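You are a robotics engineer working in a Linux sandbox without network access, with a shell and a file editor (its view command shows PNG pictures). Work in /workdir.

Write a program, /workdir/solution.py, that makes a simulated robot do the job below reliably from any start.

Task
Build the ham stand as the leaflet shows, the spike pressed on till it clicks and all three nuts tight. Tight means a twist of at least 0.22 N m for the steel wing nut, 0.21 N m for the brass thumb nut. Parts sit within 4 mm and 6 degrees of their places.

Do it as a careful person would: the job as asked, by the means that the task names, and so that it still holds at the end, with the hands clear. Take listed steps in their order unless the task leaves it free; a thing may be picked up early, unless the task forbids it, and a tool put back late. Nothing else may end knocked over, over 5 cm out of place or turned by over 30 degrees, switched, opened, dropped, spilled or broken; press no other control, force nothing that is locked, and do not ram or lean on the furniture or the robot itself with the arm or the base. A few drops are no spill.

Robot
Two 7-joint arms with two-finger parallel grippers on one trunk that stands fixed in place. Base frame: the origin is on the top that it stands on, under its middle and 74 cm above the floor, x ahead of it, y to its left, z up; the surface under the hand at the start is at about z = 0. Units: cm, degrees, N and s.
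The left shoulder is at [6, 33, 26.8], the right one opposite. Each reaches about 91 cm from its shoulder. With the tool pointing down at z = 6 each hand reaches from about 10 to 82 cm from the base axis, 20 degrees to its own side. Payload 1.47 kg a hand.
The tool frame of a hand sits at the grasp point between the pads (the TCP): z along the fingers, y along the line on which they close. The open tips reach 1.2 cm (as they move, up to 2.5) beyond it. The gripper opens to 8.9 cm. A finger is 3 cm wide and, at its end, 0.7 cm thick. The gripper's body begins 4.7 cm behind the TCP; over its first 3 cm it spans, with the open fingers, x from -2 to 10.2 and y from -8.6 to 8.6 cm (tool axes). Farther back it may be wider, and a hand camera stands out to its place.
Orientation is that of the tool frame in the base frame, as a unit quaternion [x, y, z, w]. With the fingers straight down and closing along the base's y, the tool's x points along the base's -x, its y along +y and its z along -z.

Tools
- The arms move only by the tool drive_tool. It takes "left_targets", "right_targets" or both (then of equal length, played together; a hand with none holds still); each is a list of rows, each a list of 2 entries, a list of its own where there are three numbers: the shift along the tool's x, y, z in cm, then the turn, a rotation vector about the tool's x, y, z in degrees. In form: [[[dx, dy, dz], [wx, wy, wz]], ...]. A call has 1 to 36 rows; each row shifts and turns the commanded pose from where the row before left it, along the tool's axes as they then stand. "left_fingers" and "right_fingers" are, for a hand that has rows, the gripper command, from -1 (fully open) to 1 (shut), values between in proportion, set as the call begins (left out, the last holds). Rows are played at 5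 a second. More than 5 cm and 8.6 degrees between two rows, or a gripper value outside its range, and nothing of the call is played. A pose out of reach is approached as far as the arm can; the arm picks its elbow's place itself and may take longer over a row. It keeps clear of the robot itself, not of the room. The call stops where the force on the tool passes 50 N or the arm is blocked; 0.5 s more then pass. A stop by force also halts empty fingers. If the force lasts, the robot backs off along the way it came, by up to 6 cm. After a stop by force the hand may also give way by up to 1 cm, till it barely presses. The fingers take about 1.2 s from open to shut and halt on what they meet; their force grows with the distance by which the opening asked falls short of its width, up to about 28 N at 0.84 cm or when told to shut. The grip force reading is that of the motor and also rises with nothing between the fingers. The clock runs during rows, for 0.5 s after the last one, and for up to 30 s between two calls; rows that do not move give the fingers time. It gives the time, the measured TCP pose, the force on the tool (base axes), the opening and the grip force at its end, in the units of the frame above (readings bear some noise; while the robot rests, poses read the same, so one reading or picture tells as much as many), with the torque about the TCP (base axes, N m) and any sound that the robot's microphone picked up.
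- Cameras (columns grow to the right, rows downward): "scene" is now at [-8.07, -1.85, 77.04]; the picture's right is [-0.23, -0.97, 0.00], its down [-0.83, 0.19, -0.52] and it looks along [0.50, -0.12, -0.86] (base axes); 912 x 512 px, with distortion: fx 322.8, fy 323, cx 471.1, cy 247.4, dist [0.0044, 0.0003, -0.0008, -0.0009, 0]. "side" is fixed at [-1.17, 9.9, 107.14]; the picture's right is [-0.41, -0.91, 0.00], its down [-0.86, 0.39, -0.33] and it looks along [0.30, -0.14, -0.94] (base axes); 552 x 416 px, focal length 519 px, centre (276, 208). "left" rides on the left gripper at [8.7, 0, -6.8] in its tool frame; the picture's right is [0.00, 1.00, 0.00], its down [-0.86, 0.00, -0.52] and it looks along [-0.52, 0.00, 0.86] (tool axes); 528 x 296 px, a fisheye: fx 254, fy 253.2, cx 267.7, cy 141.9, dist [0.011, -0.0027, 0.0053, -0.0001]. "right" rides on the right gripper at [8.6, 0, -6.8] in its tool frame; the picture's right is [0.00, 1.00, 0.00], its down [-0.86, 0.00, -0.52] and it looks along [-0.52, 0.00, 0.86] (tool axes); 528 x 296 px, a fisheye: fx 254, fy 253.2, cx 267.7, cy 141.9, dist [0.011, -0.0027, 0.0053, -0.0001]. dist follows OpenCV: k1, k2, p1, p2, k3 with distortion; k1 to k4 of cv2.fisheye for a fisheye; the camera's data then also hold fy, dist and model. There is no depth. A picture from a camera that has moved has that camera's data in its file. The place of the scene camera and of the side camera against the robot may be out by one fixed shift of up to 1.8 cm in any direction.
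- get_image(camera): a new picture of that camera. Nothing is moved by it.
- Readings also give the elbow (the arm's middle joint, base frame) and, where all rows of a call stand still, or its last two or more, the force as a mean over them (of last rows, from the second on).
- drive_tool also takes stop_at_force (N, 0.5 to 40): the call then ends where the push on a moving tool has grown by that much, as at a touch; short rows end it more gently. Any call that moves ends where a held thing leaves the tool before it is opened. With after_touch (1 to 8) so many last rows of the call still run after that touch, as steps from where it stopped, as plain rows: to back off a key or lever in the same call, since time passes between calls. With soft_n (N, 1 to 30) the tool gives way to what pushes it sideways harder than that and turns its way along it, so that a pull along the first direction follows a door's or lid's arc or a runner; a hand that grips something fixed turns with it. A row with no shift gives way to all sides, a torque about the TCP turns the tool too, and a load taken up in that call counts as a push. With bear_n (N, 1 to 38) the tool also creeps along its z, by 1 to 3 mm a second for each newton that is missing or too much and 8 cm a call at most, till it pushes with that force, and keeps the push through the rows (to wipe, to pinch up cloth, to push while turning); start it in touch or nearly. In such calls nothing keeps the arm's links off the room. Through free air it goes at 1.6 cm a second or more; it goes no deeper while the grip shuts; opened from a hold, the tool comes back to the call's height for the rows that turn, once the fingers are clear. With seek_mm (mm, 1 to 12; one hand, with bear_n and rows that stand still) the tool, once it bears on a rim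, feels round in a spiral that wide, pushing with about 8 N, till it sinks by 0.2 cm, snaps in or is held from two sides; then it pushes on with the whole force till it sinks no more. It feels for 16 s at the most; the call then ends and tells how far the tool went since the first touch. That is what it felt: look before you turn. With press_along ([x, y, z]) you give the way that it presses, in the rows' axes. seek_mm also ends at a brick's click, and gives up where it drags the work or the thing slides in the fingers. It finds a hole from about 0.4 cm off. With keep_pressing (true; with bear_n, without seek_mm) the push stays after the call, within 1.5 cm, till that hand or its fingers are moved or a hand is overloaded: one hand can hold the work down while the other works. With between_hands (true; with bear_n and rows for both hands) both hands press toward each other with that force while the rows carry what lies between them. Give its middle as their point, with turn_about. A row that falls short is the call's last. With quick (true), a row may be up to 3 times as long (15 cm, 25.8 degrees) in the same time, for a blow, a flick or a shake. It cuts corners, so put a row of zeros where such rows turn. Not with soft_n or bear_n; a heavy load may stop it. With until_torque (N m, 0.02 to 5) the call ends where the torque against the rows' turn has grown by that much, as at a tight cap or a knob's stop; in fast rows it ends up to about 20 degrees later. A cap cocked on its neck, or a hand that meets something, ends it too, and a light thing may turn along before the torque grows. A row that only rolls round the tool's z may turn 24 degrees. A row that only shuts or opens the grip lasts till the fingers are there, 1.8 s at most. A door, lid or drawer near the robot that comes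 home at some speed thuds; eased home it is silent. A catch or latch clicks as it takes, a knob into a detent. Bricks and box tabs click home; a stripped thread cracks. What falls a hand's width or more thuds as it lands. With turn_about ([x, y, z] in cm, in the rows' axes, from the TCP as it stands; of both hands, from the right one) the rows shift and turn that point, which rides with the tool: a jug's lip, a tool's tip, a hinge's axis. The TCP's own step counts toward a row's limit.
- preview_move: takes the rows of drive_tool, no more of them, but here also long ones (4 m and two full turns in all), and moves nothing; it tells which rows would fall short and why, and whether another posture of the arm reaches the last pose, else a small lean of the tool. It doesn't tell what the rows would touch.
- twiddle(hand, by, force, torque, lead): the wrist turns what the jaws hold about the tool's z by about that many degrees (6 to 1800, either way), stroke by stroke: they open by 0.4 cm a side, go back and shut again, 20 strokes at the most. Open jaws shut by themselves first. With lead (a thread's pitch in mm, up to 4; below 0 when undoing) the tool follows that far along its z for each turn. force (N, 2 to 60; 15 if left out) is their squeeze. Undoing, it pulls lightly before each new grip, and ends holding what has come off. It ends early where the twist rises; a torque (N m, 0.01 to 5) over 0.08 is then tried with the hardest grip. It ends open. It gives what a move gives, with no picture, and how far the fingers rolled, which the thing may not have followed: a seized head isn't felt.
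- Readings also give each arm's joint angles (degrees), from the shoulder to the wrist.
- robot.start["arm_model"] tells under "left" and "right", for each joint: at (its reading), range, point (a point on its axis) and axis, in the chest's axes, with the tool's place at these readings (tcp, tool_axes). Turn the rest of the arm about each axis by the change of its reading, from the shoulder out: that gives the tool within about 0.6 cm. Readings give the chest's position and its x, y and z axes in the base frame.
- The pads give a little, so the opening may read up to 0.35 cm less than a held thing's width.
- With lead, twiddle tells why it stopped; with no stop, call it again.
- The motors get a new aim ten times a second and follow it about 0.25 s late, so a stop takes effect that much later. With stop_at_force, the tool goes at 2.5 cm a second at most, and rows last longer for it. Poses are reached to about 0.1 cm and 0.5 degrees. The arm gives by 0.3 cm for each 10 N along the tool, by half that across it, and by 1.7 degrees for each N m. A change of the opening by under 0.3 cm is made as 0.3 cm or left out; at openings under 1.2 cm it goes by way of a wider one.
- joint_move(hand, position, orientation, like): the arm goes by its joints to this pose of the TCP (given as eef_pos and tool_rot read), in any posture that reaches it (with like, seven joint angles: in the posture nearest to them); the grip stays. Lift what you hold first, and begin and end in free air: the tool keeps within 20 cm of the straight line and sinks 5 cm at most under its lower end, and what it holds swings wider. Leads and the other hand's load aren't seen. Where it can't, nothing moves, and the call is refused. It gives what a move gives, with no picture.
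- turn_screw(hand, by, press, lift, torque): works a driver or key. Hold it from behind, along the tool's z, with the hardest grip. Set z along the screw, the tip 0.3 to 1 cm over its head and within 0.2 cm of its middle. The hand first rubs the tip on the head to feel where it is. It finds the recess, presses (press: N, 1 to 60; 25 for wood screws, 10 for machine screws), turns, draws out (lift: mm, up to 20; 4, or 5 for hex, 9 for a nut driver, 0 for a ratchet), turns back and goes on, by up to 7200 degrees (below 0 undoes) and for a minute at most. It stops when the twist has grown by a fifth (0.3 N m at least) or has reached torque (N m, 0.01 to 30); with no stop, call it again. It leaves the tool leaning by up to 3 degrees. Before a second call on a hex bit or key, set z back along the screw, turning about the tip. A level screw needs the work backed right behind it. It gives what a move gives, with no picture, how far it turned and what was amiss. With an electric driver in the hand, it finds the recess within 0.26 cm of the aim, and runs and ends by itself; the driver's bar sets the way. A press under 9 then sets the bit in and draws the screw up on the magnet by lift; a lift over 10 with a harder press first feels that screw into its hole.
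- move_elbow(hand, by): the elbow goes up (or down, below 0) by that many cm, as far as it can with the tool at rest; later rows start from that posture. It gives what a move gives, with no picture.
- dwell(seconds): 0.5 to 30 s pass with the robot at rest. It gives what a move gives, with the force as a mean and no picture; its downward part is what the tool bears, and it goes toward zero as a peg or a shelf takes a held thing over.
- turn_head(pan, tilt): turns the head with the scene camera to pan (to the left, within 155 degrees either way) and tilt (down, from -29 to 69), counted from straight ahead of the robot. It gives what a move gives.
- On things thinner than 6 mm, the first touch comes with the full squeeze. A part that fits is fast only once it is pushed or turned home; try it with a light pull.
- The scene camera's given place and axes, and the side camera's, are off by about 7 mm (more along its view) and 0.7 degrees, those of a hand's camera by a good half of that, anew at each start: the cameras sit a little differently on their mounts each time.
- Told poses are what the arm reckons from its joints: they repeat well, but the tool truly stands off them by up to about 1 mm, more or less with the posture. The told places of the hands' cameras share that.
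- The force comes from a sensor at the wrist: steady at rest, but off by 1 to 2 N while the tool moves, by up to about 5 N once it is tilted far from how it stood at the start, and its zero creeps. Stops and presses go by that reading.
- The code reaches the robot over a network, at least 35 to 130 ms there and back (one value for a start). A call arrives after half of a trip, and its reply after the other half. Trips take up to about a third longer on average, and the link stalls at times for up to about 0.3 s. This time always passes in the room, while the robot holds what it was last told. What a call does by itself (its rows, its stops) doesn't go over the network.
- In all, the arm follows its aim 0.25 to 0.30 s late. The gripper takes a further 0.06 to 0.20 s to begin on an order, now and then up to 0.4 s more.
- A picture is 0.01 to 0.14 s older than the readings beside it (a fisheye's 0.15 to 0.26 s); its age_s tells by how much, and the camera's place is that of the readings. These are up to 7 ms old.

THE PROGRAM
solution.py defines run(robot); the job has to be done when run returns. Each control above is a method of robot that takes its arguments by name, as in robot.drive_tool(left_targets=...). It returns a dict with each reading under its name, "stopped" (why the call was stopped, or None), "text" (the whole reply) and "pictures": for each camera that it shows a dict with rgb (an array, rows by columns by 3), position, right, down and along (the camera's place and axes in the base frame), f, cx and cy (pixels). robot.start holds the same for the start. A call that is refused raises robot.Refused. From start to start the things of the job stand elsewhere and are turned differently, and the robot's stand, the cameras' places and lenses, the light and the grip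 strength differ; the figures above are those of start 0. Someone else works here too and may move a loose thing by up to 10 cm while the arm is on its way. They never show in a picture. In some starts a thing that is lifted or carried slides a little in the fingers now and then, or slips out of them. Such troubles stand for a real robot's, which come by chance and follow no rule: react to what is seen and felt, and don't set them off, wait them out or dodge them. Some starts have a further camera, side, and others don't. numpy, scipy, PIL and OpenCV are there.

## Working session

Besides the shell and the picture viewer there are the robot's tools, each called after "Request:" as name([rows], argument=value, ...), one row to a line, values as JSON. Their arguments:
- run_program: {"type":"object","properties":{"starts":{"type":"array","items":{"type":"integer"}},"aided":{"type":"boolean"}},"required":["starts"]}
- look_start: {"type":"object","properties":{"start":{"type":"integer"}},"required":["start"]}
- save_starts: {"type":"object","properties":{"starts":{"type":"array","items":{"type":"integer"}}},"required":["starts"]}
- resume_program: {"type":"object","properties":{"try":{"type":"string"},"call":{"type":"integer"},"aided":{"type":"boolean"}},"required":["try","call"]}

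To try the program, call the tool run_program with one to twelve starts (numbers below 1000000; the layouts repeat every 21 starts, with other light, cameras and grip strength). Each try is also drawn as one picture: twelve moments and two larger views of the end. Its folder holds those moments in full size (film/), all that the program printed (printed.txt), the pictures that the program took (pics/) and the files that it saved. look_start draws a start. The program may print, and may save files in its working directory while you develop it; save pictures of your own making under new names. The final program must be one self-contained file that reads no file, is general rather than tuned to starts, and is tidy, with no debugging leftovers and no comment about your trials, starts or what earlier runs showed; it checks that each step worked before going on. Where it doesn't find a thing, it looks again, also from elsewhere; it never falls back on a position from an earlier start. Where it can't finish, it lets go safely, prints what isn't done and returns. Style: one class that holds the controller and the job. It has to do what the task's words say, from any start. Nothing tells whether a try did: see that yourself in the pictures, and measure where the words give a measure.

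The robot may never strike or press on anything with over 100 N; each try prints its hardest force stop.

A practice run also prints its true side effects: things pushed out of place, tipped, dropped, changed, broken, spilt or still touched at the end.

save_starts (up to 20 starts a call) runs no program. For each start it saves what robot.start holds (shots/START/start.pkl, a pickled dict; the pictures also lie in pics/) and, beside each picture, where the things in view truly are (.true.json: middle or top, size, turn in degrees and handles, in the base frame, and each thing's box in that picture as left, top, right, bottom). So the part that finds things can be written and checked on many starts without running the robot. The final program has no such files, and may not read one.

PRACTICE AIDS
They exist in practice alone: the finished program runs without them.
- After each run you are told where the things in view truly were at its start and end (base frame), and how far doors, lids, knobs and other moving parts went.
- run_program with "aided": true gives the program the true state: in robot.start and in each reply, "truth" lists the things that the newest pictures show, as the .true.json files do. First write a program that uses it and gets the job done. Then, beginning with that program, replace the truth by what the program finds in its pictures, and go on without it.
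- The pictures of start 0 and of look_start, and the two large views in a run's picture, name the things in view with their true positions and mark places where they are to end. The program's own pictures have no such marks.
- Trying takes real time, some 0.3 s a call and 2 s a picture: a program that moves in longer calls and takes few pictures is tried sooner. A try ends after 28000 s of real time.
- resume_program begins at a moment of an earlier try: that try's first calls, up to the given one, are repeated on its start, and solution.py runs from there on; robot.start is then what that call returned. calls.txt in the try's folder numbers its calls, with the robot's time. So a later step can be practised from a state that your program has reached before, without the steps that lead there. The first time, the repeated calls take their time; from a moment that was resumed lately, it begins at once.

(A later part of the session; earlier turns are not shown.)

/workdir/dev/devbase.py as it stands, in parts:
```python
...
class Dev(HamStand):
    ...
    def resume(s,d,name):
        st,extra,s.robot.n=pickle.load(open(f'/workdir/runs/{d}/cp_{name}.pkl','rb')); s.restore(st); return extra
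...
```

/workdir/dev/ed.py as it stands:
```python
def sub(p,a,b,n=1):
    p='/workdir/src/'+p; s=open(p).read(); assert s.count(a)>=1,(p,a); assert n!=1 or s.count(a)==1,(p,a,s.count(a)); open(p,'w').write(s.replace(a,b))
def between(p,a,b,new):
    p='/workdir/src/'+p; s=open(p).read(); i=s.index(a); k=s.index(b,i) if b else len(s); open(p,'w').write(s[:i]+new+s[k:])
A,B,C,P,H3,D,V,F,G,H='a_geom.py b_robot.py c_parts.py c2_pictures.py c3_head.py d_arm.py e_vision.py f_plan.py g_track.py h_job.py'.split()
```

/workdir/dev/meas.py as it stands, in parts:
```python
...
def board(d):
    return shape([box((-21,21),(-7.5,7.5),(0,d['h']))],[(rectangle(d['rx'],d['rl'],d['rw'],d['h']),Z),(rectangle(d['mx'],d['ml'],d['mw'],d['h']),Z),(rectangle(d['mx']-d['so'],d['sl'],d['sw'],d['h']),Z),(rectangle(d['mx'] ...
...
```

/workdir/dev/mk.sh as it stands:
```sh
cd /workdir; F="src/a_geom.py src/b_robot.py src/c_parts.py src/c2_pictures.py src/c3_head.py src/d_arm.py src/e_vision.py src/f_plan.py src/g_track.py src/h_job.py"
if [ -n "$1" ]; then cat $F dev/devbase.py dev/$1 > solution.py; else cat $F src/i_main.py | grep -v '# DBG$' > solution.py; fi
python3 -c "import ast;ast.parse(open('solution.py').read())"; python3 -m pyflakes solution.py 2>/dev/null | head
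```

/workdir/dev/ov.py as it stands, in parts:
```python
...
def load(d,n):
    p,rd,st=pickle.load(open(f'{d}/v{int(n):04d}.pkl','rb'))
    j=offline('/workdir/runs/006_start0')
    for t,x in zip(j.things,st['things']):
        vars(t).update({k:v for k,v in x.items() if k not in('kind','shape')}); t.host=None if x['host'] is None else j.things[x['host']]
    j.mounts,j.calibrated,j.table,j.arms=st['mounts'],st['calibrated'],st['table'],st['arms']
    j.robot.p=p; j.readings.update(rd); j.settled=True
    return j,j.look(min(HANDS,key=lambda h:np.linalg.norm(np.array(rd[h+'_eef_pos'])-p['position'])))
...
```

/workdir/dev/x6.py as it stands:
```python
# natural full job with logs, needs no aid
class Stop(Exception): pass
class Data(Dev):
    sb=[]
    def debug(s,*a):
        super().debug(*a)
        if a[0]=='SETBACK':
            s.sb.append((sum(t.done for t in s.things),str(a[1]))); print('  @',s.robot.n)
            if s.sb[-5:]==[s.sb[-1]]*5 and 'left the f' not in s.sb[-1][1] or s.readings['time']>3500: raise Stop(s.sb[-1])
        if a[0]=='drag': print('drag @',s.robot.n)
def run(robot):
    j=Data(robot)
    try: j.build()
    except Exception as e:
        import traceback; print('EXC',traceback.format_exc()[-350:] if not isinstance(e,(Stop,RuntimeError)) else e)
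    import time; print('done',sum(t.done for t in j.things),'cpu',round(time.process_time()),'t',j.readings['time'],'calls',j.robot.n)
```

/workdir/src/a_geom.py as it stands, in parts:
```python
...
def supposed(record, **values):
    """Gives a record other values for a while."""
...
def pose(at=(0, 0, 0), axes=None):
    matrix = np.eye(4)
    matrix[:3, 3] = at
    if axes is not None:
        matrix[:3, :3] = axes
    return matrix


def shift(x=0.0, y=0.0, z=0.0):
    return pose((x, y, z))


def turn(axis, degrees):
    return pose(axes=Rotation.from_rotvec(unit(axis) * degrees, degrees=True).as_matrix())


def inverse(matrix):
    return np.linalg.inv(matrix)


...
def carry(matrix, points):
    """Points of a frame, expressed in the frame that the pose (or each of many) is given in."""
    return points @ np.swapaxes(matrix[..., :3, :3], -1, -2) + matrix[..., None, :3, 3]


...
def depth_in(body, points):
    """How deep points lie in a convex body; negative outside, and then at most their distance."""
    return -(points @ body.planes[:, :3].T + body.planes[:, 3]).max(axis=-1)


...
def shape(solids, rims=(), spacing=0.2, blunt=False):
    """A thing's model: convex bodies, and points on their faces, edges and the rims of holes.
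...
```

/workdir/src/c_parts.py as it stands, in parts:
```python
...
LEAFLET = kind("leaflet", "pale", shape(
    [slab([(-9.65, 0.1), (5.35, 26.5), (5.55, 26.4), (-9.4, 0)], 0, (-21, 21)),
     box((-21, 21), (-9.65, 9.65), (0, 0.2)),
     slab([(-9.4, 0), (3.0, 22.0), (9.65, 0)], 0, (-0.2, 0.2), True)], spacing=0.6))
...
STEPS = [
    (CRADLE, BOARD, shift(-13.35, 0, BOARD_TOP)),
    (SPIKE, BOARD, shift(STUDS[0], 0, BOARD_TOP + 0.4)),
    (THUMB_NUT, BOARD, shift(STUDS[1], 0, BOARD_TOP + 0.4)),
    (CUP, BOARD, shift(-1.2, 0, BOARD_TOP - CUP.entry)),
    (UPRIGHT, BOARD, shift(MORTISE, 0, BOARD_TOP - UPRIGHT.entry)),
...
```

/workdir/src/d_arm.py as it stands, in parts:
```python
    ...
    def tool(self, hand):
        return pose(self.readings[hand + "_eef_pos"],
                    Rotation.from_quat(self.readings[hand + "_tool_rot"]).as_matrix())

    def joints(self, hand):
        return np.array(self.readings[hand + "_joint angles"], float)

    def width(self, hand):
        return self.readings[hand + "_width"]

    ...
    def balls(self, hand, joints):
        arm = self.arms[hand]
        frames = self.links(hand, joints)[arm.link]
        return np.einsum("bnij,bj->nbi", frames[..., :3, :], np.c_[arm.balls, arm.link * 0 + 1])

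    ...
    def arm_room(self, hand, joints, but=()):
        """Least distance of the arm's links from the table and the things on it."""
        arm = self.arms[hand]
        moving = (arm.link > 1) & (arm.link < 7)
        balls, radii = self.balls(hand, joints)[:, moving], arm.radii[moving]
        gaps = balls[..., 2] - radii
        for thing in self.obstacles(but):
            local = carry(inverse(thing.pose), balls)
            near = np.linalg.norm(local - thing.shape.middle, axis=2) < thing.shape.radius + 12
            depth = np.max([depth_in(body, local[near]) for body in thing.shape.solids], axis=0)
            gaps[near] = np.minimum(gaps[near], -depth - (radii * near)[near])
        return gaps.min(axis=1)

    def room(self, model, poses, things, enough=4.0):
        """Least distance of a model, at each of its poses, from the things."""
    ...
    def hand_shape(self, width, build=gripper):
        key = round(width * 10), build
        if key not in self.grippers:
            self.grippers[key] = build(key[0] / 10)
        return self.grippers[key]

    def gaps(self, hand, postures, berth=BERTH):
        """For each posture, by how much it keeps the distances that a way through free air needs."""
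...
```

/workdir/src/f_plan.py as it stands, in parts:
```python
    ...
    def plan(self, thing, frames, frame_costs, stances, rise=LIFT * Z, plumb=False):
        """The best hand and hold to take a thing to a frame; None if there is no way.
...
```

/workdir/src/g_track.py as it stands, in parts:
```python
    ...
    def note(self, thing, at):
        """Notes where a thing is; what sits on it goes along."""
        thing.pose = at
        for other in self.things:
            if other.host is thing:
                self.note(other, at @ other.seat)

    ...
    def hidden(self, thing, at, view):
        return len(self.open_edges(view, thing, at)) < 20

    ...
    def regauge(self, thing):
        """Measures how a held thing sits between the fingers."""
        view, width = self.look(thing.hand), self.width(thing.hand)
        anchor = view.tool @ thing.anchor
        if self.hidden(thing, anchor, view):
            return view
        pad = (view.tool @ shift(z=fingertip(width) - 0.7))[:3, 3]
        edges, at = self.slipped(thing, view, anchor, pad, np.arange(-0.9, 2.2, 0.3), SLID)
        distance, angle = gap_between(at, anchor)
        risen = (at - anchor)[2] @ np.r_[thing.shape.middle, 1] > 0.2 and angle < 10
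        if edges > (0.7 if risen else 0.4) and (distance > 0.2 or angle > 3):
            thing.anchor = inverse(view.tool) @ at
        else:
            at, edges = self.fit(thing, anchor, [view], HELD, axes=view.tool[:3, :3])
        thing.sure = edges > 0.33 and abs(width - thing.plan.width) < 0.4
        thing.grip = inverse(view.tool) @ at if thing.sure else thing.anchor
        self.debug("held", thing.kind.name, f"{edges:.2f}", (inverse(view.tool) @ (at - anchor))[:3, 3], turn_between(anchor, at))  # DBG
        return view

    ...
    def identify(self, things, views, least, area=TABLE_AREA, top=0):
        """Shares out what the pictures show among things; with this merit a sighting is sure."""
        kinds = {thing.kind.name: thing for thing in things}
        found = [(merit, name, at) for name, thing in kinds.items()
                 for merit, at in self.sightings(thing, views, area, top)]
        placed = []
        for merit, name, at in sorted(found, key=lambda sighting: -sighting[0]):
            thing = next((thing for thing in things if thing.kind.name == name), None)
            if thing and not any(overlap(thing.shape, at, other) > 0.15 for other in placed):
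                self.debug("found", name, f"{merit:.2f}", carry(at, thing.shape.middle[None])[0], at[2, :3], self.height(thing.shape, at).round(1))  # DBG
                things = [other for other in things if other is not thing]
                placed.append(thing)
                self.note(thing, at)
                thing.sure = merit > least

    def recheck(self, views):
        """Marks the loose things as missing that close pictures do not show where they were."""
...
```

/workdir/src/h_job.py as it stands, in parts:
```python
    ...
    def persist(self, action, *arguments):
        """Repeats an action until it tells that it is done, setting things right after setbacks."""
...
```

```bash
cd /workdir/dev; cat lg.py; python3 lg.py 031_start46 218 240 a | cut -c1-330
```

```text
# lg.py run from to [mode]: compact log
import sys,re,glob
d=glob.glob(f'/workdir/runs/{sys.argv[1]}')[0] if glob.glob(f'/workdir/runs/{sys.argv[1]}') else glob.glob(f'/workdir/runs/{sys.argv[1]}*')[0]
a,b=int(sys.argv[2]),int(sys.argv[3]); mode=sys.argv[4] if len(sys.argv)>4 else 'a'
n=0
for l in open(d+'/log.txt'):
    l=l.rstrip()
    if l[:1].isdigit():
        n=int(l.split()[0])
        if not a<=n<=b: continue
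        if mode=='d' and not ('stopped' in l or 'heard' in l or 'REFUSED' in l or 'reach' in l): continue
        if ' dwell ' in l and l.endswith('[]'): continue
        if 'get_image' in l: print(n,'pic',l.split("'")[3][0]) if mode=='a' else 0; continue
        l=re.sub(r"\{'hand': '(\w)\w+', 'position.*\} ->",r'\1',l)
        l=l.replace('drive_tool','D').replace('joint_move','J').replace("_targets'",'').replace("'",'').replace('0.0,','0,').replace('0.0]','0]').replace(', ',' ').replace('stop_at_force','saf').replace('[0 0 0]','0').replace('-0 ','0 ')
        print(l[:260])
    elif a<=n<=b and l.startswith("   #"): print(f' {n}#',re.sub(r'\s+',' ',l[4:])[:200])
218 pic r
 218#  confirm spike 0.77 [1. 1.] [ 0.18 -0.13 0. ] [-0.03 -0.01 -0. ]
219 t=341.2 D {right: 3x[[0 0.04 1.33] [0 0 -0]] saf: 6} -> [34.25 32.59 5.87] [0.5 -0.4 0.1] [0.06 0.07 0.01] 3.23 []
221 pic r
 221#  confirm spike 0.82 [1. 1.] [-0.02 -0. 0.02] [ 0. -0.01 0. ]
222 t=344.4 D {right: 7x[[-0.01 0 0.43] [0 0 -0]] saf: 6} -> [34.22 32.49 2.82] [0.1 -0.5 -0.2] [0.08 0.02 0.01] 3.23 []
223 t=345.7 D {right: 1x[0 0] right_fingers: 1.0} -> [34.22 32.5 2.82] [0.4 -0.5 0.2] [0.09 0.06 0.01] 1.57 []
 223#  gripped 1.57 1.6 28.4 [ 0.4 -0.5 0.2]
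224 t=348.3 D {right: 6x[[0 0 -0.83] 0] saf: 14} -> [34.2 32.48 7.76] [0 -0.2 -0.7] [0.03 0 0.02] 1.57 []
226 pic r
 226#  held spike 0.93 [ 0. 0.06 -0.01] [ 0.12 -0.08 -0. ]
227 t=351.2 J l [34.54 60.1 37.02] [0 0.1 0.1] [-0.02 -0.01 -0.01] 8.88 []
228 t=353.7 J l [37.59 62.43 35.72] [0.1 0.2 -0.1] [-0.03 0.02 -0.01] 8.88 []
229 t=356.4 J r [26.0 17.83 14.69] [-0.2 -0.3 -0.1] [0.05 -0.02 0.01] 1.57 []
230 t=357.8 J r [26.03 17.9 9.76] [0.3 -0.3 -0.6] [0.05 0.05 0.02] 0.35 [stopped (right hand): the held thing left the tool]
 230#  SETBACK the right arm was stopped on its way
231 t=359.6 D {right: 4x[[0 0 -0.75] 0] saf: 20} -> [26.0 17.98 12.74] [0 -0.4 -0.4] [0.06 0 0.01] 0.35 []
233 pic r
 233#  plan spike right True 0.0 1.6 [26.04 17.89 3.47] 0.0
234 t=361.6 J l [37.59 62.42 35.72] [0.2 0.2 -0.1] [-0.02 0.03 0] 8.88 []
235 t=364.4 J r [26.05 17.98 16.19] [0.2 -0.4 0] [0.07 0.03 0.01] 0.35 []
236 t=365.7 J r [26.04 17.96 16.64] [0.3 0.2 -0.1] [-0.02 0.05 0.01] 0.0 [stopped (right hand): the held thing left the tool]
 236#  DROP spike [26.1 17.95 13.83]
 236#  SETBACK the spike has left the fingers
237 t=367.1 D {right: 1x[0 0] right_fingers: 0.6400449943757031} -> [26.06 17.96 16.66] [0.3 -0.1 0] [0.01 0.06 0.01] 1.6 []
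238 t=368.9 J r [46.22 -10.56 34.21] [0 0.1 -0.2] [-0.01 0.02 0.01] 1.6 []
239 t=370.4 J r [36.55 -38.45 47.22] [0 -0.5 0.2] [0.08 0.01 0.02] 1.6 []
240 t=373.0 J l [44.77 32.41 22.78] [0.1 0.1 0] [-0.02 0.03 -0.01] 8.88 []
```

```bash
cd /workdir/dev; python3 lg.py 031_start47 620 650 a | cut -c1-230; grep -n "stopped\|heard" ../runs/031_start47/log.txt | grep -v "until_torque\|heard: snap" | cut -c1-60,200-330 | head -20
```

```text
621 pic l
 621#  seated clamp bar 0.85 [ 0. 0.05 -0.14] [-0.66 0.12 0.05]
 621#  [cp done10 call 621]
 621#  plan wing nut left False 15.2 4.09 [50. 20.51 0.36] 25.0
622 t=1037.9 D {left: 1x[0 0] left_fingers: -0.2800899887514059} -> [26.53 -22.7 32.89] [0.2 0 0.7] [0.03 0.03 0.01] 5.71 []
623 t=1042.0 J l [26.45 -22.68 37.86] [0.2 -0.4 0.4] [0.07 0.05 0.01] 5.71 []
624 t=1044.2 J l [40.22 -21.27 23.95] [-0.4 -0.1 0.4] [0.02 -0.05 0.01] 5.71 []
625 t=1045.6 J l [40.23 -21.25 9.39] [0.1 -0.2 0.4] [0.04 0.02 0.02] 5.71 []
626 t=None preview_move {left: 4x[[0 0.01 1.75] [0 0 0]]} -> None None None None [every row is in reach]
628 pic l
 628#  confirm wing nut 0.80 [0.98 1. ] [0.06 0.1 0.02] [ -2.45 0.35 -19. ]
 628#  SETBACK the wing nut lies otherwise than it seemed
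629 t=1048.8 D {left: 4x[[0 0 -0.75] 0] saf: 20} -> [40.23 -21.25 12.44] [0.2 -0.1 0.7] [0.02 0.04 0.01] 5.71 []
630 t=1050.7 D {left: 4x[[0 0 -0.75] 0] saf: 20} -> [40.23 -21.26 15.47] [0.2 -0.1 0.5] [0.03 0.03 0.01] 5.71 []
631 t=1052.6 D {left: 4x[[0 0 -0.75] 0] saf: 20} -> [40.22 -21.28 18.47] [0 -0.2 0.4] [0.05 0.01 0.01] 5.71 []
632 t=1054.4 D {left: 4x[[0 0 -0.75] 0] saf: 20} -> [40.23 -21.27 21.44] [0.1 -0.1 0.4] [0.03 0.02 0.01] 5.71 []
633 t=1055.7 D {right: 1x[0 0] right_fingers: -0.12260967379077603} -> [35.68 -61.67 42.13] [0 1.1 -0.4] [-0.16 0.01 0.03] 5.01 []
 633#  plan wing nut left False 11.0 4.18 [42. 24.41 0.29] 20.0
634 t=1064.8 D {left: 1x[0 0] left_fingers: -0.30033745781777266} -> [40.23 -21.27 21.43] [0.2 0 0.6] [0.01 0.02 0.01] 5.71 []
635 t=1068.3 J l [40.13 -21.28 31.6] [0 -0.1 0.5] [0.03 0 0] 5.71 []
636 t=1070.2 J l [40.07 -21.09 9.8] [0.2 -0.1 0.4] [0.01 0.04 0.02] 5.71 []
637 t=None preview_move {left: 4x[[-0.01 -0.01 1.73] [0 0 -0]]} -> None None None None [every row is in reach]
639 pic l
 639#  confirm wing nut 0.74 [0.97 1. ] [0.04 0. 0.02] [-0.02 0.03 0.01]
640 t=1074.1 D {left: 2x[[0.02 -0.03 2.01] [0 0 -0]] saf: 6} -> [39.97 -20.7 5.83] [0 -0.2 0.4] [0.04 0 0.01] 5.71 []
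642 pic l
 642#  confirm wing nut 0.90 [1. 1.] [-0. -0.04 0.02] [-0.22 0.03 -0.02]
643 t=1077.4 D {left: 7x[[0.01 0 0.43] [0 0 -0]] saf: 6} -> [39.92 -20.58 2.82] [0.1 -0.1 0.5] [0.02 0.01 0] 5.71 []
644 t=1079.4 D {left: 1x[0 0] left_fingers: 1.0} -> [39.92 -20.58 2.81] [0.3 -0.1 0.9] [0.03 0.03 0.01] 4.2 []
 644#  gripped 4.2 4.18 28.0 [ 0.3 -0.1 0.9]
645 t=1082.0 D {left: 6x[[-0.07 0 -0.83] 0] saf: 14} -> [39.93 -20.61 7.8] [0.2 -0.3 0.1] [0.06 0.03 0] 4.2 []
647 pic l
 647#  held wing nut 0.80 [-0.02 -0. -0.03] [-0.24 -0.12 0.13]
648 t=1085.4 J l [40.38 -21.34 17.75] [0.1 -0.1 0.2] [0.01 0.02 0.01] 4.2 []
649 t=1087.2 J l [51.18 -0.78 27.31] [0.3 0 0.4] [0.01 0.06 0] 4.2 []
650 t=1089.8 J l [51.82 23.74 24.03] [0.1 -0.4 0.3] [0.06 0.01 0.02] 4.2 []
167:127 t=209.6 drive_tool {'left_targets': '23x[[-0.09, 0.0nd): the force on the tool changed by as much as was asked']
254:188 t=311.7 drive_tool {'left_targets': '23x[[0.03, -0.0t hand): the force on the tool changed by as much as was asked']
303:222 t=361.5 drive_tool {'left_targets': '12x[[-0.0, -0.0hand): the force on the tool changed by as much as was asked']
412:302 t=546.5 drive_tool {'left_targets': '5x[[0.0, 0.0, -d): the held thing left the tool']
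630:449 t=769.1 drive_tool {'right_targets': '23x[[0.07, -0. hand): the force on the tool changed by as much as was asked']
939:656 t=1099.8 drive_tool {'left_targets': '23x[[-0.09, -0ft hand): the force on the tool changed by as much as was asked']
989:691 t=1153.9 drive_tool {'right_targets': '13x[[-0.0, -0(right hand): the force on the tool changed by as much as was asked']
1158:812 t=1420.0 drive_tool {'right_targets': '23x[[-0.08, right hand): the force on the tool changed by as much as was asked']
1188:835 t=1454.6 joint_move {'hand': 'left', 'position': [27, -1.4, 2.3] [0.17, -0.17, 0.01] 0.0 ['heard: thud', 'stopped (left hand): the held thing left the tool']
1250:883 t=1543.3 drive_tool {'right_targets': '23x[[0.0, 0.t hand): the force on the tool changed by as much as was asked']
1284:909 t=1588.6 drive_tool {'right_targets': '23x[[-0.09,  (right hand): the force on the tool changed by as much as was asked']
1333:943 t=1646.0 drive_tool {'left_targets': '13x[[-0.0, -0eft hand): the force on the tool changed by as much as was asked']
```

```bash
cd /workdir/dev; python3 lg.py 031_start48 668 690 a | cut -c1-230; python3 lg.py 031_start50 403 420 a | cut -c1-230
```

```text
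669 pic r
 669#  confirm wing nut 0.76 [0.97 1. ] [-0.01 -0.04 0.01] [-1.26 -0.04 -0. ]
670 t=1184.9 D {right: 2x[[0.05 0.02 2.0] [-0.09 0.07 0.67]] saf: 6} -> [46.2 -51.75 5.59] [-0.4 0.7 -0.4] [-0.1 -0.09 0.02] 5.8 []
672 pic r
 672#  confirm wing nut 0.88 [0.98 1. ] [-0.08 0.02 0.02] [1.3 0.01 0.03]
673 t=1188.0 D {right: 6x[[-0.02 0.01 0.5] [0.02 -0.04 -0.24]] saf: 6} -> [46.13 -51.67 2.59] [0.1 0.7 -0.3] [-0.1 -0.02 0.02] 5.8 []
674 t=1189.9 D {right: 1x[0 0] right_fingers: 1.0} -> [46.1 -51.62 2.61] [0 0.8 0] [-0.1 -0.03 0.02] 4.2 []
 674#  gripped 4.2 4.18 27.6 [0. 0.8 0. ]
675 t=1192.5 D {right: 6x[[0 0 -0.83] 0] saf: 14} -> [46.13 -51.66 7.63] [-0.2 0.8 -0.8] [-0.1 -0.06 0.01] 4.2 []
677 pic r
 677#  held wing nut 0.84 [0.02 0.03 0.01] [-0.27 0.1 -0.16]
 677#  NOROUTE right [-125.38527364350038, 41.91536931400162, 60.0, 134.3064523869436, 30.37827574458896, 53.60748652199615, -134.1449630776583]
 677#  SETBACK the right arm finds no clear way
678 pic r
 678#  held wing nut 0.88 [0.02 0.03 0.01] [-0.27 0.1 -0.16]
 678#  plan wing nut right False 7.4 4.18 [41.64 4.36 0.36] 25.0
679 t=1228.9 J r [46.12 -51.67 17.59] [-0.3 1.0 -0.4] [-0.13 -0.07 0.01] 4.2 []
680 t=1232.6 J r [41.25 4.87 7.97] [-0.1 1.4 -0.4] [-0.09 -0.09 -0.11] 4.2 []
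681 t=None preview_move {right: 3x[[-1.52 0.02 0.69] [0 0 -0]]} -> None None None None [every row is in reach]
683 pic r
 683#  held wing nut 0.72 [0.01 0.04 0.03] [-0.27 -0.02 -0.25]
684 t=1237.9 D {right: 5x[[-0.78 0.01 0.36] [0 0 0]] saf: 8} -> [41.08 4.81 3.65] [0.2 1.9 -0.6] [-0.14 -0.08 -0.19] 4.2 []
685 t=1240.6 D {right: 23x[[-0.09 0 0.04] 0] saf: 2} -> [41.08 4.83 2.86] [0 1.5 0.4] [-0.12 -0.09 -0.15] 4.2 [stopped in row 11 (right hand): the force on the tool changed by as much as was asked]
 685#  set down -0.09688945658256526
686 t=1241.8 D {right: 1x[0 0] right_fingers: -0.30483689538807646} -> [41.08 4.83 2.85] [0 1.7 -0.2] [-0.11 -0.08 -0.15] 5.84 []
687 t=1243.6 D {right: 5x[[0 0.01 -1.39] 0]} -> [36.53 9.29 5.84] [0.1 1.7 -0.4] [-0.13 -0.09 -0.16] 5.84 []
689 pic r
 689#  confirm wing nut 0.81 [0.73 1. ] [-0.11 0.31 0.01] [ 0.03 0.03 -3.59]
 689#  plan wing nut right True 0.7 1.72 [ 27.41 -26.06 24.57] 0.0
690 t=1247.2 D {right: 1x[0 0] right_fingers: 0.25309336332958376} -> [36.58 9.27 5.84] [0 1.8 -0.3] [-0.12 -0.09 -0.16] 3.32 []
403 t=725.5 D {left: 9x[[-0.54 0.3 -0.66] [0.18 -1.04 1.6]] saf: 10} -> [53.94 27.79 51.88] [-0.6 0 0.1] [0.02 0.05 0.03] 1.6 []
404 J REFUSED it found no way there; nothing moved {hand: left position: [45.42793885820575 36.55418973371347 50.47995761505265] orientation: [0.283716449100505 0.7134109928994051 -0.08342567153327701 0.6352872492418745] like: [28
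405 t=729.3 D {left: 7x[[-0.39 0.29 -0.79] [0.02 -0.75 1.99]] saf: 10} -> [50.37 32.34 54.63] [-0.7 -0.3 -0.5] [0 0.01 0.07] 1.6 []
406 J REFUSED it found no way there; nothing moved {hand: left position: [43.14461366500638 37.87962076135918 55.72621613861321] orientation: [0.3155408119732205 0.6309956966400032 -0.002036311363997561 0.7087131156096286] like: [
407 t=733.3 D {left: 8x[[-0.62 0.32 -0.61] [-0.78 -1.11 1.44]] saf: 10} -> [47.0 36.6 59.8] [-0.7 -0.2 -0.5] [-0.01 0.01 0.05] 1.6 []
408 J REFUSED it found no way there; nothing moved {hand: left position: [41.38711662036015 38.86380769049144 54.64788642043857] orientation: [0.34968409374979004 0.6346618304663137 0.027517651650891064 0.6885987034370282] like: [
409 t=735.8 D {left: 4x[[-0.39 0.07 -0.82] [0.11 -0.55 2.69]] saf: 10} -> [43.69 37.7 60.77] [-0.5 -0.5 0.1] [0.02 0.08 0.06] 1.6 []
410 J REFUSED it found no way there; nothing moved {hand: left position: [39.660436553928555 38.517931474424955 58.81785370798049] orientation: [0.366023721901315 0.5619000429061048 0.0961402103150407 0.7355623948708947] like: [27
411 t=738.8 D {left: 5x[[-0.72 0.46 -0.47] [-1.25 -0.95 1.53]] saf: 10} -> [41.03 39.44 64.5] [-0.8 -0.4 -0.4] [-0.02 0.05 0.05] 1.6 []
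 411#  SETBACK the left arm finds no clear way
413 pic l
 413#  held brace 0.63 [ 0.09 -0. -0.03] [ 0.01 -0.11 0.01]
 413#  plan brace left False 1.2 1.6 [14.01 0. 0. ] 0.0
414 t=750.1 J l [43.55 10.33 43.45] [-0.3 0 0.1] [0.04 0.02 0.02] 1.6 []
415 t=753.5 J l [13.91 -0.02 11.21] [0.6 -0.1 -1.0] [0.03 0.1 -0.04] 1.6 []
416 t=None preview_move {left: 3x[[0.83 0.01 1.44] [0 0 -0]]} -> None None None None [every row is in reach]
418 pic l
 418#  held brace 0.70 [ 0.08 -0.03 -0.05] [ 0.02 -0.27 0.06]
419 t=758.2 D {left: 5x[[0.43 0 0.75] [-0.05 -0.08 0]] saf: 8} -> [13.91 0.01 6.93] [0.4 -0.2 -0.6] [0.04 0.04 -0.05] 1.6 []
420 t=761.0 D {left: 23x[[0.05 0 0.08] 0] saf: 2} -> [13.92 -0.01 6.23] [0.4 -0.4 0] [0.05 0.07 -0.06] 1.6 [stopped in row 10 (left hand): the force on the tool changed by as much as was asked]
 420#  set down 0.009353558498469477
```

```bash
cd /workdir/dev; cat ov.py | head -40; cat > t45.py <<'E'
from ov import *
import sys
d='/workdir/runs/'+sys.argv[1]; f=sorted(int(x[-8:-4]) for x in glob.glob(d+'/v0*.pkl'))
last=None
for n in f:
    j,v=load(d,n); L=j.things[1]
    if L.pose is None or len(j.calibrated)<2: continue
    g=j.gaps(v.hand,j.joints(v.hand)[None],0)
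    hand=j.room(j.hand_shape(j.width(v.hand)),j.tool(v.hand)[None],[L])[0]
    with supposed(j,things=[L]): arm=j.arm_room(v.hand,j.joints(v.hand)[None])[0]
    if min(hand,arm)<3: print(n,v.hand,'hand',round(hand,1),'arm',round(arm,1),j.tool(v.hand)[:3,3])
print(L.pose[:3,3],L.pose[:3,0])
E
python3 t45.py 031_start47
```

```text
# ov.py out cols scale crop(y0,y1,x0,x1 in the turned picture)|- draw(0/1) run n1 n2 ...
from off import *
def load(d,n):
    p,rd,st=pickle.load(open(f'{d}/v{int(n):04d}.pkl','rb'))
    j=offline('/workdir/runs/006_start0')
    for t,x in zip(j.things,st['things']):
        vars(t).update({k:v for k,v in x.items() if k not in('kind','shape')}); t.host=None if x['host'] is None else j.things[x['host']]
    j.mounts,j.calibrated,j.table,j.arms=st['mounts'],st['calibrated'],st['table'],st['arms']
    j.robot.p=p; j.readings.update(rd); j.settled=True
    return j,j.look(min(HANDS,key=lambda h:np.linalg.norm(np.array(rd[h+'_eef_pos'])-p['position'])))
def draw(j,v,sc,things=None,on=True):
    im=cv2.resize(np.ascontiguousarray(v.lens['rgb'][...,::-1]),None,fx=sc,fy=sc,interpolation=cv2.INTER_CUBIC)
    for t in (things or j.things) if on else ():
        if t.pose is None: continue
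        at=j.tool(t.hand)@t.grip if t.hand else t.pose
        c=j.open_edges(v,t,at)
        for u in j.project(v,carry(at,t.shape.points[c])) if len(c) else (): cv2.circle(im,tuple(((u+.5)*sc-.5).round().astype(int)),0 if sc<2.5 else 1,(0,0,255) if t.hand else (0,255,0),-1)
    return np.ascontiguousarray(im[::-1,::-1])
def sheet(ims,cols,out):
    while len(ims)%cols: ims.append(np.zeros_like(ims[0]))
    cv2.imwrite(out,np.vstack([np.hstack(ims[i:i+cols]) for i in range(0,len(ims),cols)]))
if __name__=='__main__':
    out,cols,sc,crop,on,d=sys.argv[1:7]; sc=float(sc); ims=[]
    d=glob.glob(f'/workdir/runs/{d}*')[0]
    for n in sys.argv[7:]:
        j,v=load(d,n); im=draw(j,v,sc,on=on=='1')
        if crop!='-': y0,y1,x0,x1=[int(a*sc) for a in eval(crop)]; im=np.ascontiguousarray(im[y0:y1,x0:x1])
        cv2.putText(im,n,(5,20),0,0.6,(0,255,255),2); ims.append(im)
    sheet(ims,int(cols),'/workdir/tmp/'+out)
498 left hand 2.6 arm 8.8 [47.81 12.47  9.76]
501 left hand 1.6 arm 6.9 [47.71 12.46  5.76]
506 left hand 2.3 arm 7.9 [47.68 12.51  7.66]
857 right hand 1.1 arm 1.0 [ 39.45 -21.38  10.4 ]
881 right hand 2.8 arm 9.4 [ 42.89 -47.59   8.09]
[ 55.58 -15.21   0.  ] [-0.05 -1.   -0.  ]
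```

```bash
cd /workdir/dev; python3 lg.py 031_start47 833 885 a | cut -c1-200
```

```text
833 pic l
 833#  held wing nut 0.87 [-0.07 0.05 0.01] [-0.27 -0.12 -0.11]
834 t=1451.6 J r [29.72 -52.93 47.23] [-0.2 0.8 -0.4] [-0.14 0 0] 5.77 []
835 t=1454.6 J l [32.63 -9.21 32.32] [-1.7 -1.4 2.3] [0.17 -0.17 0.01] 0.0 [heard: thud stopped (left hand): the held thing left the tool]
 835#  DROP wing nut [32.59 -9.25 29.54]
 835#  SETBACK the wing nut has left the fingers
836 t=1455.8 D {left: 1x[0 0] left_fingers: 0.6400449943757031} -> [32.94 -8.93 31.93] [0.2 -0.3 0.5] [0.06 0.03 0.01] 1.6 []
837 t=1458.1 D {right: 1x[0 0] right_fingers: -1.0} -> [29.75 -53.05 47.23] [0 0.9 -0.4] [-0.14 0.02 0.02] 8.85 []
838 t=1461.2 J l [36.62 38.37 47.29] [0.2 -0.4 0.5] [0.07 0.04 0.01] 1.6 []
839 t=1463.0 J r [45.04 -33.71 32.08] [0.1 0.5 -0.5] [-0.08 0.02 0.03] 8.85 []
840 t=1464.6 J r [36.95 -8.68 16.36] [-0.1 0.8 -0.1] [-0.12 0.01 0.01] 8.85 []
842 pic r
843 t=1467.7 J r [35.78 -1.78 19.22] [0.2 0.7 -0.4] [-0.11 0.05 0.01] 8.85 []
845 pic r
846 t=1470.1 J r [36.29 -0.52 13.89] [0.1 1.0 0] [-0.16 0.05 0.03] 8.85 []
848 pic r
849 t=1473.5 J r [29.9 -5.71 16.35] [0.2 0.9 -0.5] [-0.15 0.04 0] 8.85 []
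851 pic r
 851#  found wing nut 0.61 [ 33.5 -19.08 3.8 ] [ 0.54 -0.49 -0.69] 1.9
 851#  plan wing nut right False 18.9 3.64 [ 41.16 -47.16 0.86] 90.0
852 t=1487.0 D {right: 1x[0 0] right_fingers: -0.17885264341957252} -> [29.93 -5.69 16.35] [0.1 0.9 -0.5] [-0.15 0.04 0.02] 5.24 []
853 t=1489.2 J r [48.84 -18.07 23.92] [0 0.9 -0.6] [-0.15 0.01 0.01] 5.24 []
854 t=1490.5 J r [39.46 -21.35 10.42] [1.8 0.8 -1.5] [-0.03 0.35 0.17] 5.24 [the right wrist leant on something up to 4 N]
855 t=None preview_move {right: 4x[[0.01 -0.01 1.75] 0]} -> None None None None [every row is in reach]
856 t=1491.7 dwell {seconds: 0.5} ->  [the right wrist leant on something up to 5 N]
857 pic r
 857#  confirm wing nut 0.78 [0.8 0.98] [ 0.06 -0.09 -0.01] [ 4.11 -2.67 -14.41]
858 t=1494.6 D {right: 3x[[0.31 0.25 1.42] [3.01 -3.94 0.88]] saf: 6} -> [36.51 -18.95 8.14] [1.5 1.0 -0.5] [-0.12 0.24 0.12] 5.24 []
860 pic r
 860#  confirm wing nut 0.74 [0.71 1. ] [-0.02 0.01 -0. ] [ 1.88 -0.67 -8.21]
861 t=1498.1 D {right: 7x[[-0.01 0 0.44] [0.33 -0.18 -0.5]] saf: 6} -> [34.56 -18.76 5.69] [1.6 1.2 -0.4] [-0.13 0.24 0.13] 5.24 []
862 t=1499.6 D {right: 1x[0 0] right_fingers: 1.0} -> [34.61 -18.72 5.73] [1.8 1.2 -0.3] [-0.11 0.25 0.11] 3.75 []
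 862#  gripped 3.75 3.64 28.2 [ 1.8 1.2 -0.3]
863 t=1502.2 D {right: 6x[[0.47 -0.23 -0.64] 0] saf: 14} -> [34.54 -18.78 10.7] [1.6 1.2 -0.9] [-0.15 0.28 0.13] 3.75 []
865 pic r
 865#  held wing nut 0.65 [-0.23 0.01 0.31] [ 0.25 -9.08 -8.95]
 865#  plan wing nut right False 0.9 3.64 [ 46. -49.2 0.86] 90.0
866 t=1511.9 J r [43.48 -14.26 24.03] [0 0.7 -0.7] [-0.11 0.02 0.01] 3.75 []
867 t=1515.1 J r [47.96 -31.07 24.41] [0.1 0.4 -0.5] [-0.07 0.03 0.01] 3.75 []
868 t=1518.3 J r [45.18 -48.37 24.07] [0 0.8 -0.7] [-0.13 0.02 0.01] 3.75 []
869 t=1519.6 J r [45.19 -48.4 8.06] [0.1 0.7 -0.4] [-0.1 0.04 0.02] 3.75 []
870 t=None preview_move {right: 3x[[-0.12 0.02 1.66] [0 0 0]]} -> None None None None [every row is in reach]
872 pic r
 872#  held wing nut 0.68 [0.06 0.01 0.01] [0.21 4.26 4.24]
 872#  SETBACK the wing nut has shifted in the fingers
873 t=1523.9 D {left: 1x[0 0] left_fingers: 0.2800899887514061} -> [36.61 38.4 47.26] [0.3 -0.5 0.6] [0.08 0.05 0.01] 3.19 []
875 pic r
 875#  held wing nut 0.69 [ 0.04 0.01 -0.01] [ 0.19 -0.05 0.01]
 875#  plan wing nut right False 0.9 3.64 [ 42. -46.8 0.86] 90.0
876 t=1532.4 J r [44.15 -47.99 10.63] [0.3 0.7 -0.7] [-0.11 0.07 0.01] 3.75 []
877 t=1535.0 J r [43.08 -47.34 13.07] [0 0.7 -0.7] [-0.11 0.02 0.02] 3.75 []
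878 t=1536.0 J r [42.89 -47.61 8.08] [0 0.8 -0.6] [-0.11 0.03 0.01] 3.75 []
879 t=None preview_move {right: 3x[[0.1 -0.02 1.66] [0 0 -0]]} -> None None None None [every row is in reach]
881 pic r
 881#  held wing nut 0.66 [ 0.01 0.05 -0.03] [ 0.12 -0.11 -0.12]
882 t=1540.5 D {right: 5x[[0.06 -0.01 0.86] [0 0 -0]] saf: 8} -> [42.92 -47.51 3.73] [0.2 0.6 -0.5] [-0.1 0.04 0.02] 3.75 []
883 t=1543.3 D {right: 23x[[0 0 0.1] 0] saf: 2} -> [42.92 -47.48 2.9] [0.3 0.7 -0.3] [-0.12 0.04 0.01] 3.75 [stopped in row 11 (right hand): the force on the tool changed by as much as was asked]
 883#  set down -0.1665833662109405
884 t=1544.5 D {right: 1x[0 0] right_fingers: -0.20359955005624286} -> [42.91 -47.48 2.9] [0.2 0.7 -0.4] [-0.11 0.05 0.01] 5.32 []
885 t=1546.2 D {right: 5x[[-0.01 0 -1.4] 0]} -> [43.09 -47.24 9.95] [0.2 0.4 -0.4] [-0.08 0.04 0.02] 5.32 []
```

```bash
cd /workdir/runs; grep -c "leant on" 02[5-9]*/log.txt 03*/log.txt | grep -v ":0"; grep -h "leant on" 02[5-9]*/log.txt 03*/log.txt | sed -E 's/^([0-9]+) t=[0-9.]+ ([a-z_]+) .*(the [a-z]+ [a-z ]+ leant on [^]]*).*/\1 \2 \3/' | head -30; cd ../dev; cat > t46.py <<'E'
from ov import *
j,v=load('/workdir/runs/031_start47',857); L=j.things[1]; h='right'; arm=j.arms[h]
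b=j.balls(h,j.joints(h)[None])[0]; loc=carry(inverse(L.pose),b)
for k,(p,r,l) in enumerate(zip(loc,arm.radii,arm.link)):
    g=-max(depth_in(body,p[None])[0] for body in L.shape.solids)-r
    if g<6: print(k,l,p,r,round(g,2))
print(j.joints(h),j.tool(h))
M=j.hand_shape(j.width(h)); P=carry(inverse(L.pose)@j.tool(h),M.probes); g=-np.max([depth_in(body,P) for body in L.shape.solids],axis=0); k=g.argmin(); print(M.probes[k],P[k],g[k])
E
python3 t46.py
```

```text
031_start47/log.txt:2
854 joint_move the right wrist leant on something, up to 4 N'
856 dwell the right wrist leant on something, up to 5 N'
23 6 [14.02 -0.93 27.54] 5.0 0.97
24 6 [12.14 -3.48 22.77] 4.4 1.43
25 7 [11.08 -6.01 20.25] 4.6 2.19
26 7 [ 8.23 -7.72 17.26] 3.9 2.9
27 7 [11.65 -9.72 17.82] 3.9 4.92
28 7 [  6.58 -10.14  14.47] 3.3 4.22
30 7 [11.67 -6.66 14.31] 3.0 1.42
[ -22.9   24.    29.6  116.5   13.3   83.4 -141.3] [[ -0.52   0.54  -0.66  39.45]
 [  0.45   0.83   0.32 -21.38]
 [  0.72  -0.14  -0.68  10.4 ]
 [  0.     0.     0.     1.  ]]
[ -3.87   4.71 -15.16] [ 8.8  -1.13 17.25] 1.0604218674444486
```

```bash
cd /workdir/dev; grep -l "crack" ../runs/0[23]*/log.txt | head; python3 - <<'E'
from ed import *
sub(G,'''        anchor = view.tool @ thing.anchor
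        if self.hidden(thing, anchor, view):
            return view
''','''        anchor = view.tool @ thing.anchor
        gripped = abs(width - thing.plan.width) < 0.4
        if self.hidden(thing, anchor, view):
            thing.sure &= gripped
            return view
''')
sub(G,"thing.sure = edges > 0.33 and abs(width - thing.plan.width) < 0.4","thing.sure = gripped and edges > 0.33")
sub(D,'''            gaps[near] = np.minimum(gaps[near], -depth - (radii * near)[near])
''','''            spare = 1.5 * (thing.kind is LEAFLET)
            gaps[near] = np.minimum(gaps[near], -depth - spare - (radii * near)[near])
''')
sub(G,'''                placed.append(thing)
                self.note(thing, at)
''','''                placed.append(thing)
                if thing is self.board and self.calibrated and at[:3, 0] @ thing.pose[:3, 0] < 0:
                    at = at @ turn(Z, 180)
                self.note(thing, at)
''')
E
grep -n "cp done" ../runs/031_start44/log.txt | head -14
cat > x7.py <<'E'
# resume, with the noted board displaced
exec(open('/workdir/dev/x6.py').read().split('def run')[0])
def run(robot):
    j=Data(robot); j.resume(RUN,f'done{K}')
    j.note(j.board,shift(*OFF[:2])@j.board.pose@turn(Z,OFF[2]))
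    try:
        for step in STEPS[K+1:K+3]: j.persist(j.advance,*step)
    except Exception as e:
        import traceback; print('EXC',traceback.format_exc()[-350:])
    print('done',sum(t.done for t in j.things),j.board.pose[:3,3],j.board.pose[:3,0],'calls',j.robot.n)
RUN,K,OFF='031_start44',7,(4,5,6)
E
cd ..; bash dev/mk.sh x7.py
```

```text
141:   # [cp done0 call 107]
257:   # [cp done1 call 189]
416:   # [cp done2 call 302]
463:   # [cp done3 call 333]
510:   # [cp done4 call 364]
555:   # [cp done5 call 393]
599:   # [cp done6 call 421]
651:   # [cp done7 call 456]
695:   # [cp done8 call 484]
740:   # [cp done9 call 513]
782:   # [cp done10 call 541]
974:   # [cp done11 call 677]
1188:   # [cp done12 call 825]
```

Request:
resume_program(try="031_start44", call=456)

```text
start 44: the program ran to its end; ended at 997 s after 136 calls; force stops 0; side effects: none; picture: runs/032_start44/film.png
truly, at the start (base frame, cm): ham stand board middle [25.9, -24.9, 2.2], turned -91.0 degrees; wooden upright middle [47.3, -54.7, 12.2], turned -37.0 degrees; dark brace middle [36.4, -51.2, 4.6], turned -121.0 degrees; steel spacer middle [41.3, -42.8, 2.2], turned 67.0 degrees; dark brace middle [35.3, -66.2, 4.6], turned -63.0 degrees; steel spacer middle [42.8, -67.4, 2.2], turned -20.0 degrees; hoof saddle middle [43.4, -4.8, 1.5], turned -17.0 degrees; clamp bar middle [42.2, 20.5, 0.8], turned 7.0 degrees; red drip cup middle [57.0, 22.5, 1.7], turned 72.0 degrees; black cradle middle [29.6, 7.5, 2.3], turned 163.0 degrees; steel wing nut middle [28.6, -54.7, 0.9], turned -82.0 degrees; steel wing nut middle [17.8, -58.2, 0.9], turned -86.0 degrees; brass thumb nut middle [13.9, 20.6, 0.9], turned 60.0 degrees; blunt spike middle [13.3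, -5.9, 0.8], turned -57.0 degrees; leaflet middle [64.5, -23.0, 13.3], turned -96.0 degrees
truly, at the end (base frame, cm): ham stand board middle [26.2, -24.8, 2.2], turned -92.0 degrees; wooden upright middle [25.9, -37.3, 13.4], turned 89.0 degrees; dark brace middle [26.0, -33.1, 6.1], turned 89.0 degrees; steel spacer middle [21.6, -37.2, 21.5], turned 6.0 degrees; dark brace middle [25.7, -41.5, 6.1], turned -91.0 degrees; steel spacer middle [30.3, -37.4, 21.5], turned -122.0 degrees; hoof saddle middle [26.0, -37.3, 19.6], turned -91.0 degrees; clamp bar middle [42.2, 20.5, 0.8], turned 7.0 degrees; red drip cup middle [26.3, -23.8, 2.8], turned -92.0 degrees; black cradle middle [26.6, -11.4, 5.4], turned -91.0 degrees; steel wing nut middle [28.6, -54.7, 0.9], turned -82.0 degrees; steel wing nut middle [17.8, -58.2, 0.9], turned -86.0 degrees; brass thumb nut middle [26.5, -15.6, 4.4], turned 56.0 degrees; blunt spike middle [26.7, -8.3, 5.1], turned 40.0 degrees; leaflet middle [64.5, -23.0, 13.3], turned -96.0 degrees
Setback: the board is no longer where it was.
  @ 475
done 10 [ 26.18 -24.81  -0.04] [-0.03 -1.    0.  ] calls 592
```

```bash
cd /workdir/dev; python3 lg.py 032_start44 470 570 d | cut -c1-200
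```

```text
 470#  held spacer 1.00 [-0.02 0.05 -0.02] [-0.14 -0.1 -0. ]
473 t=None preview_move {right: 5x[[0.01 -0.02 1.78] [0 0 -0]]} -> None None None None [every row is in reach]
 475#  held spacer 0.97 [-0.05 -0.01 -0.06] [ 0.01 -0.04 -0. ]
 475#  confirm board 0.20 [0] [ 0.72 -0.14 -0.01] [ 0.15 -0.05 0.56]
 475#  SETBACK the board is no longer where it was
 476#  held spacer 0.97 [-0.06 -0.01 -0.07] [ 0. -0.07 -0. ]
 488#  found board 0.59 [ 26.24 -24.81 2.21] [-0. 0. 1.] -0.0
 542#  found board 0.85 [ 26.25 -24.8 2.24] [-0. 0. 1.] 0.0
 542#  plan spacer right True 0.8 1.8 [ 21.62 -37.2 19.33] 0.0
545 t=None preview_move {right: 5x[[0 -0.01 1.76] [0 0 0]]} -> None None None None [every row is in reach]
 547#  held spacer 0.98 [-0.03 0.03 -0.03] [-0.14 -0.01 -0. ]
 547#  confirm board 0.75 [0] [-0.06 0.03 -0.02] [-0.23 -0.06 0.1 ]
 547#  host 0.78 [-0.07 -0. -0.02] [ 0.03 0.02 -0.02]
 550#  held spacer 0.98 [-0.03 0.02 -0.02] [-0.17 -0.01 -0. ]
 550#  confirm board 0.74 [0] [-0.02 0. -0.06] [-0.27 -0.04 -0.06]
 550#  host 0.81 [-0.14 -0.03 0.01] [ 0.03 -0.01 0.01]
 551#  aimed [ 0.03 -0.04 6.69] [-0.23 -0.03 -0.05] F[ 0.8 0.4 -0.9]
 552#  sunk [ 0.03 -0.03 0.09] [-0.23 -0.03 -0.05] F[ 0.8 0.5 -1. ]
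 552#  [cp in8 call 552]
 556#  seated spacer 0.94 [0.04 0.01 0.21] [ 0.35 -0.22 0.04]
 556#  plan spacer right True 0.6 1.8 [ 30.17 -37.39 19.24] 0.0
561 t=None preview_move {right: 4x[[0 0 1.75] [0 0 0]]} -> None None None None [every row is in reach]
 563#  confirm spacer 0.86 [0.76 1. ] [-0.01 0.02 0.01] [-0.05 -0.01 -0. ]
 566#  confirm spacer 0.85 [0.75 1. ] [-0.03 -0.01 0.04] [-0.08 0. -0. ]
 568#  gripped 1.77 1.8 27.8 [ 0.8 0.5 -0.4]
```

```bash
cd /workdir/runs; for f in 02[5-9]*/log.txt 03*/log.txt; do n=$(grep -c "DROP spacer" $f); if [ $n -gt 0 ]; then echo $f $(grep -A400 "DROP spacer" $f | grep -m2 "DROP spacer\|found spacer" | tr -s ' ' | tr '\n' ' '); fi; done
```

```text
027_start24/log.txt # DROP spacer [ 25.98 -19.83 21.44] # found spacer 0.82 [ 29.32 -22.08 0.87] [1. 0. 0.] -0.0
028_start25/log.txt # DROP spacer [29.35 -7.77 29.92] # found spacer 0.73 [38.98 -7.79 0.9 ] [1. 0. 0.] -0.0
028_start26/log.txt # DROP spacer [ 14.84 -11.23 4.25] # found spacer 0.75 [ 15.02 -11.23 2.19] [0. 0. 1.] -0.0
028_start28/log.txt # DROP spacer [17.77 1.41 6.12] # found spacer 0.70 [17.97 1.58 2.2 ] [-0. 0. 1.] -0.0
028_start30/log.txt # DROP spacer [ 21.69 -26.47 28.12]
028_start32/log.txt # DROP spacer [23.95 -6.74 28.21] # found spacer 0.73 [ 39.87 -29.29 2.22] [0. 0. 1.] 0.0
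028_start33/log.txt # DROP spacer [26.34 16.64 6.13] # found spacer 0.78 [26.63 13.47 0.81] [ 1. -0. 0.] -0.1
030_start38/log.txt # DROP spacer [40.84 65.61 5.25] # found spacer 0.79 [46.22 68.01 0.9 ] [ 1. -0. 0.] 0.0
```

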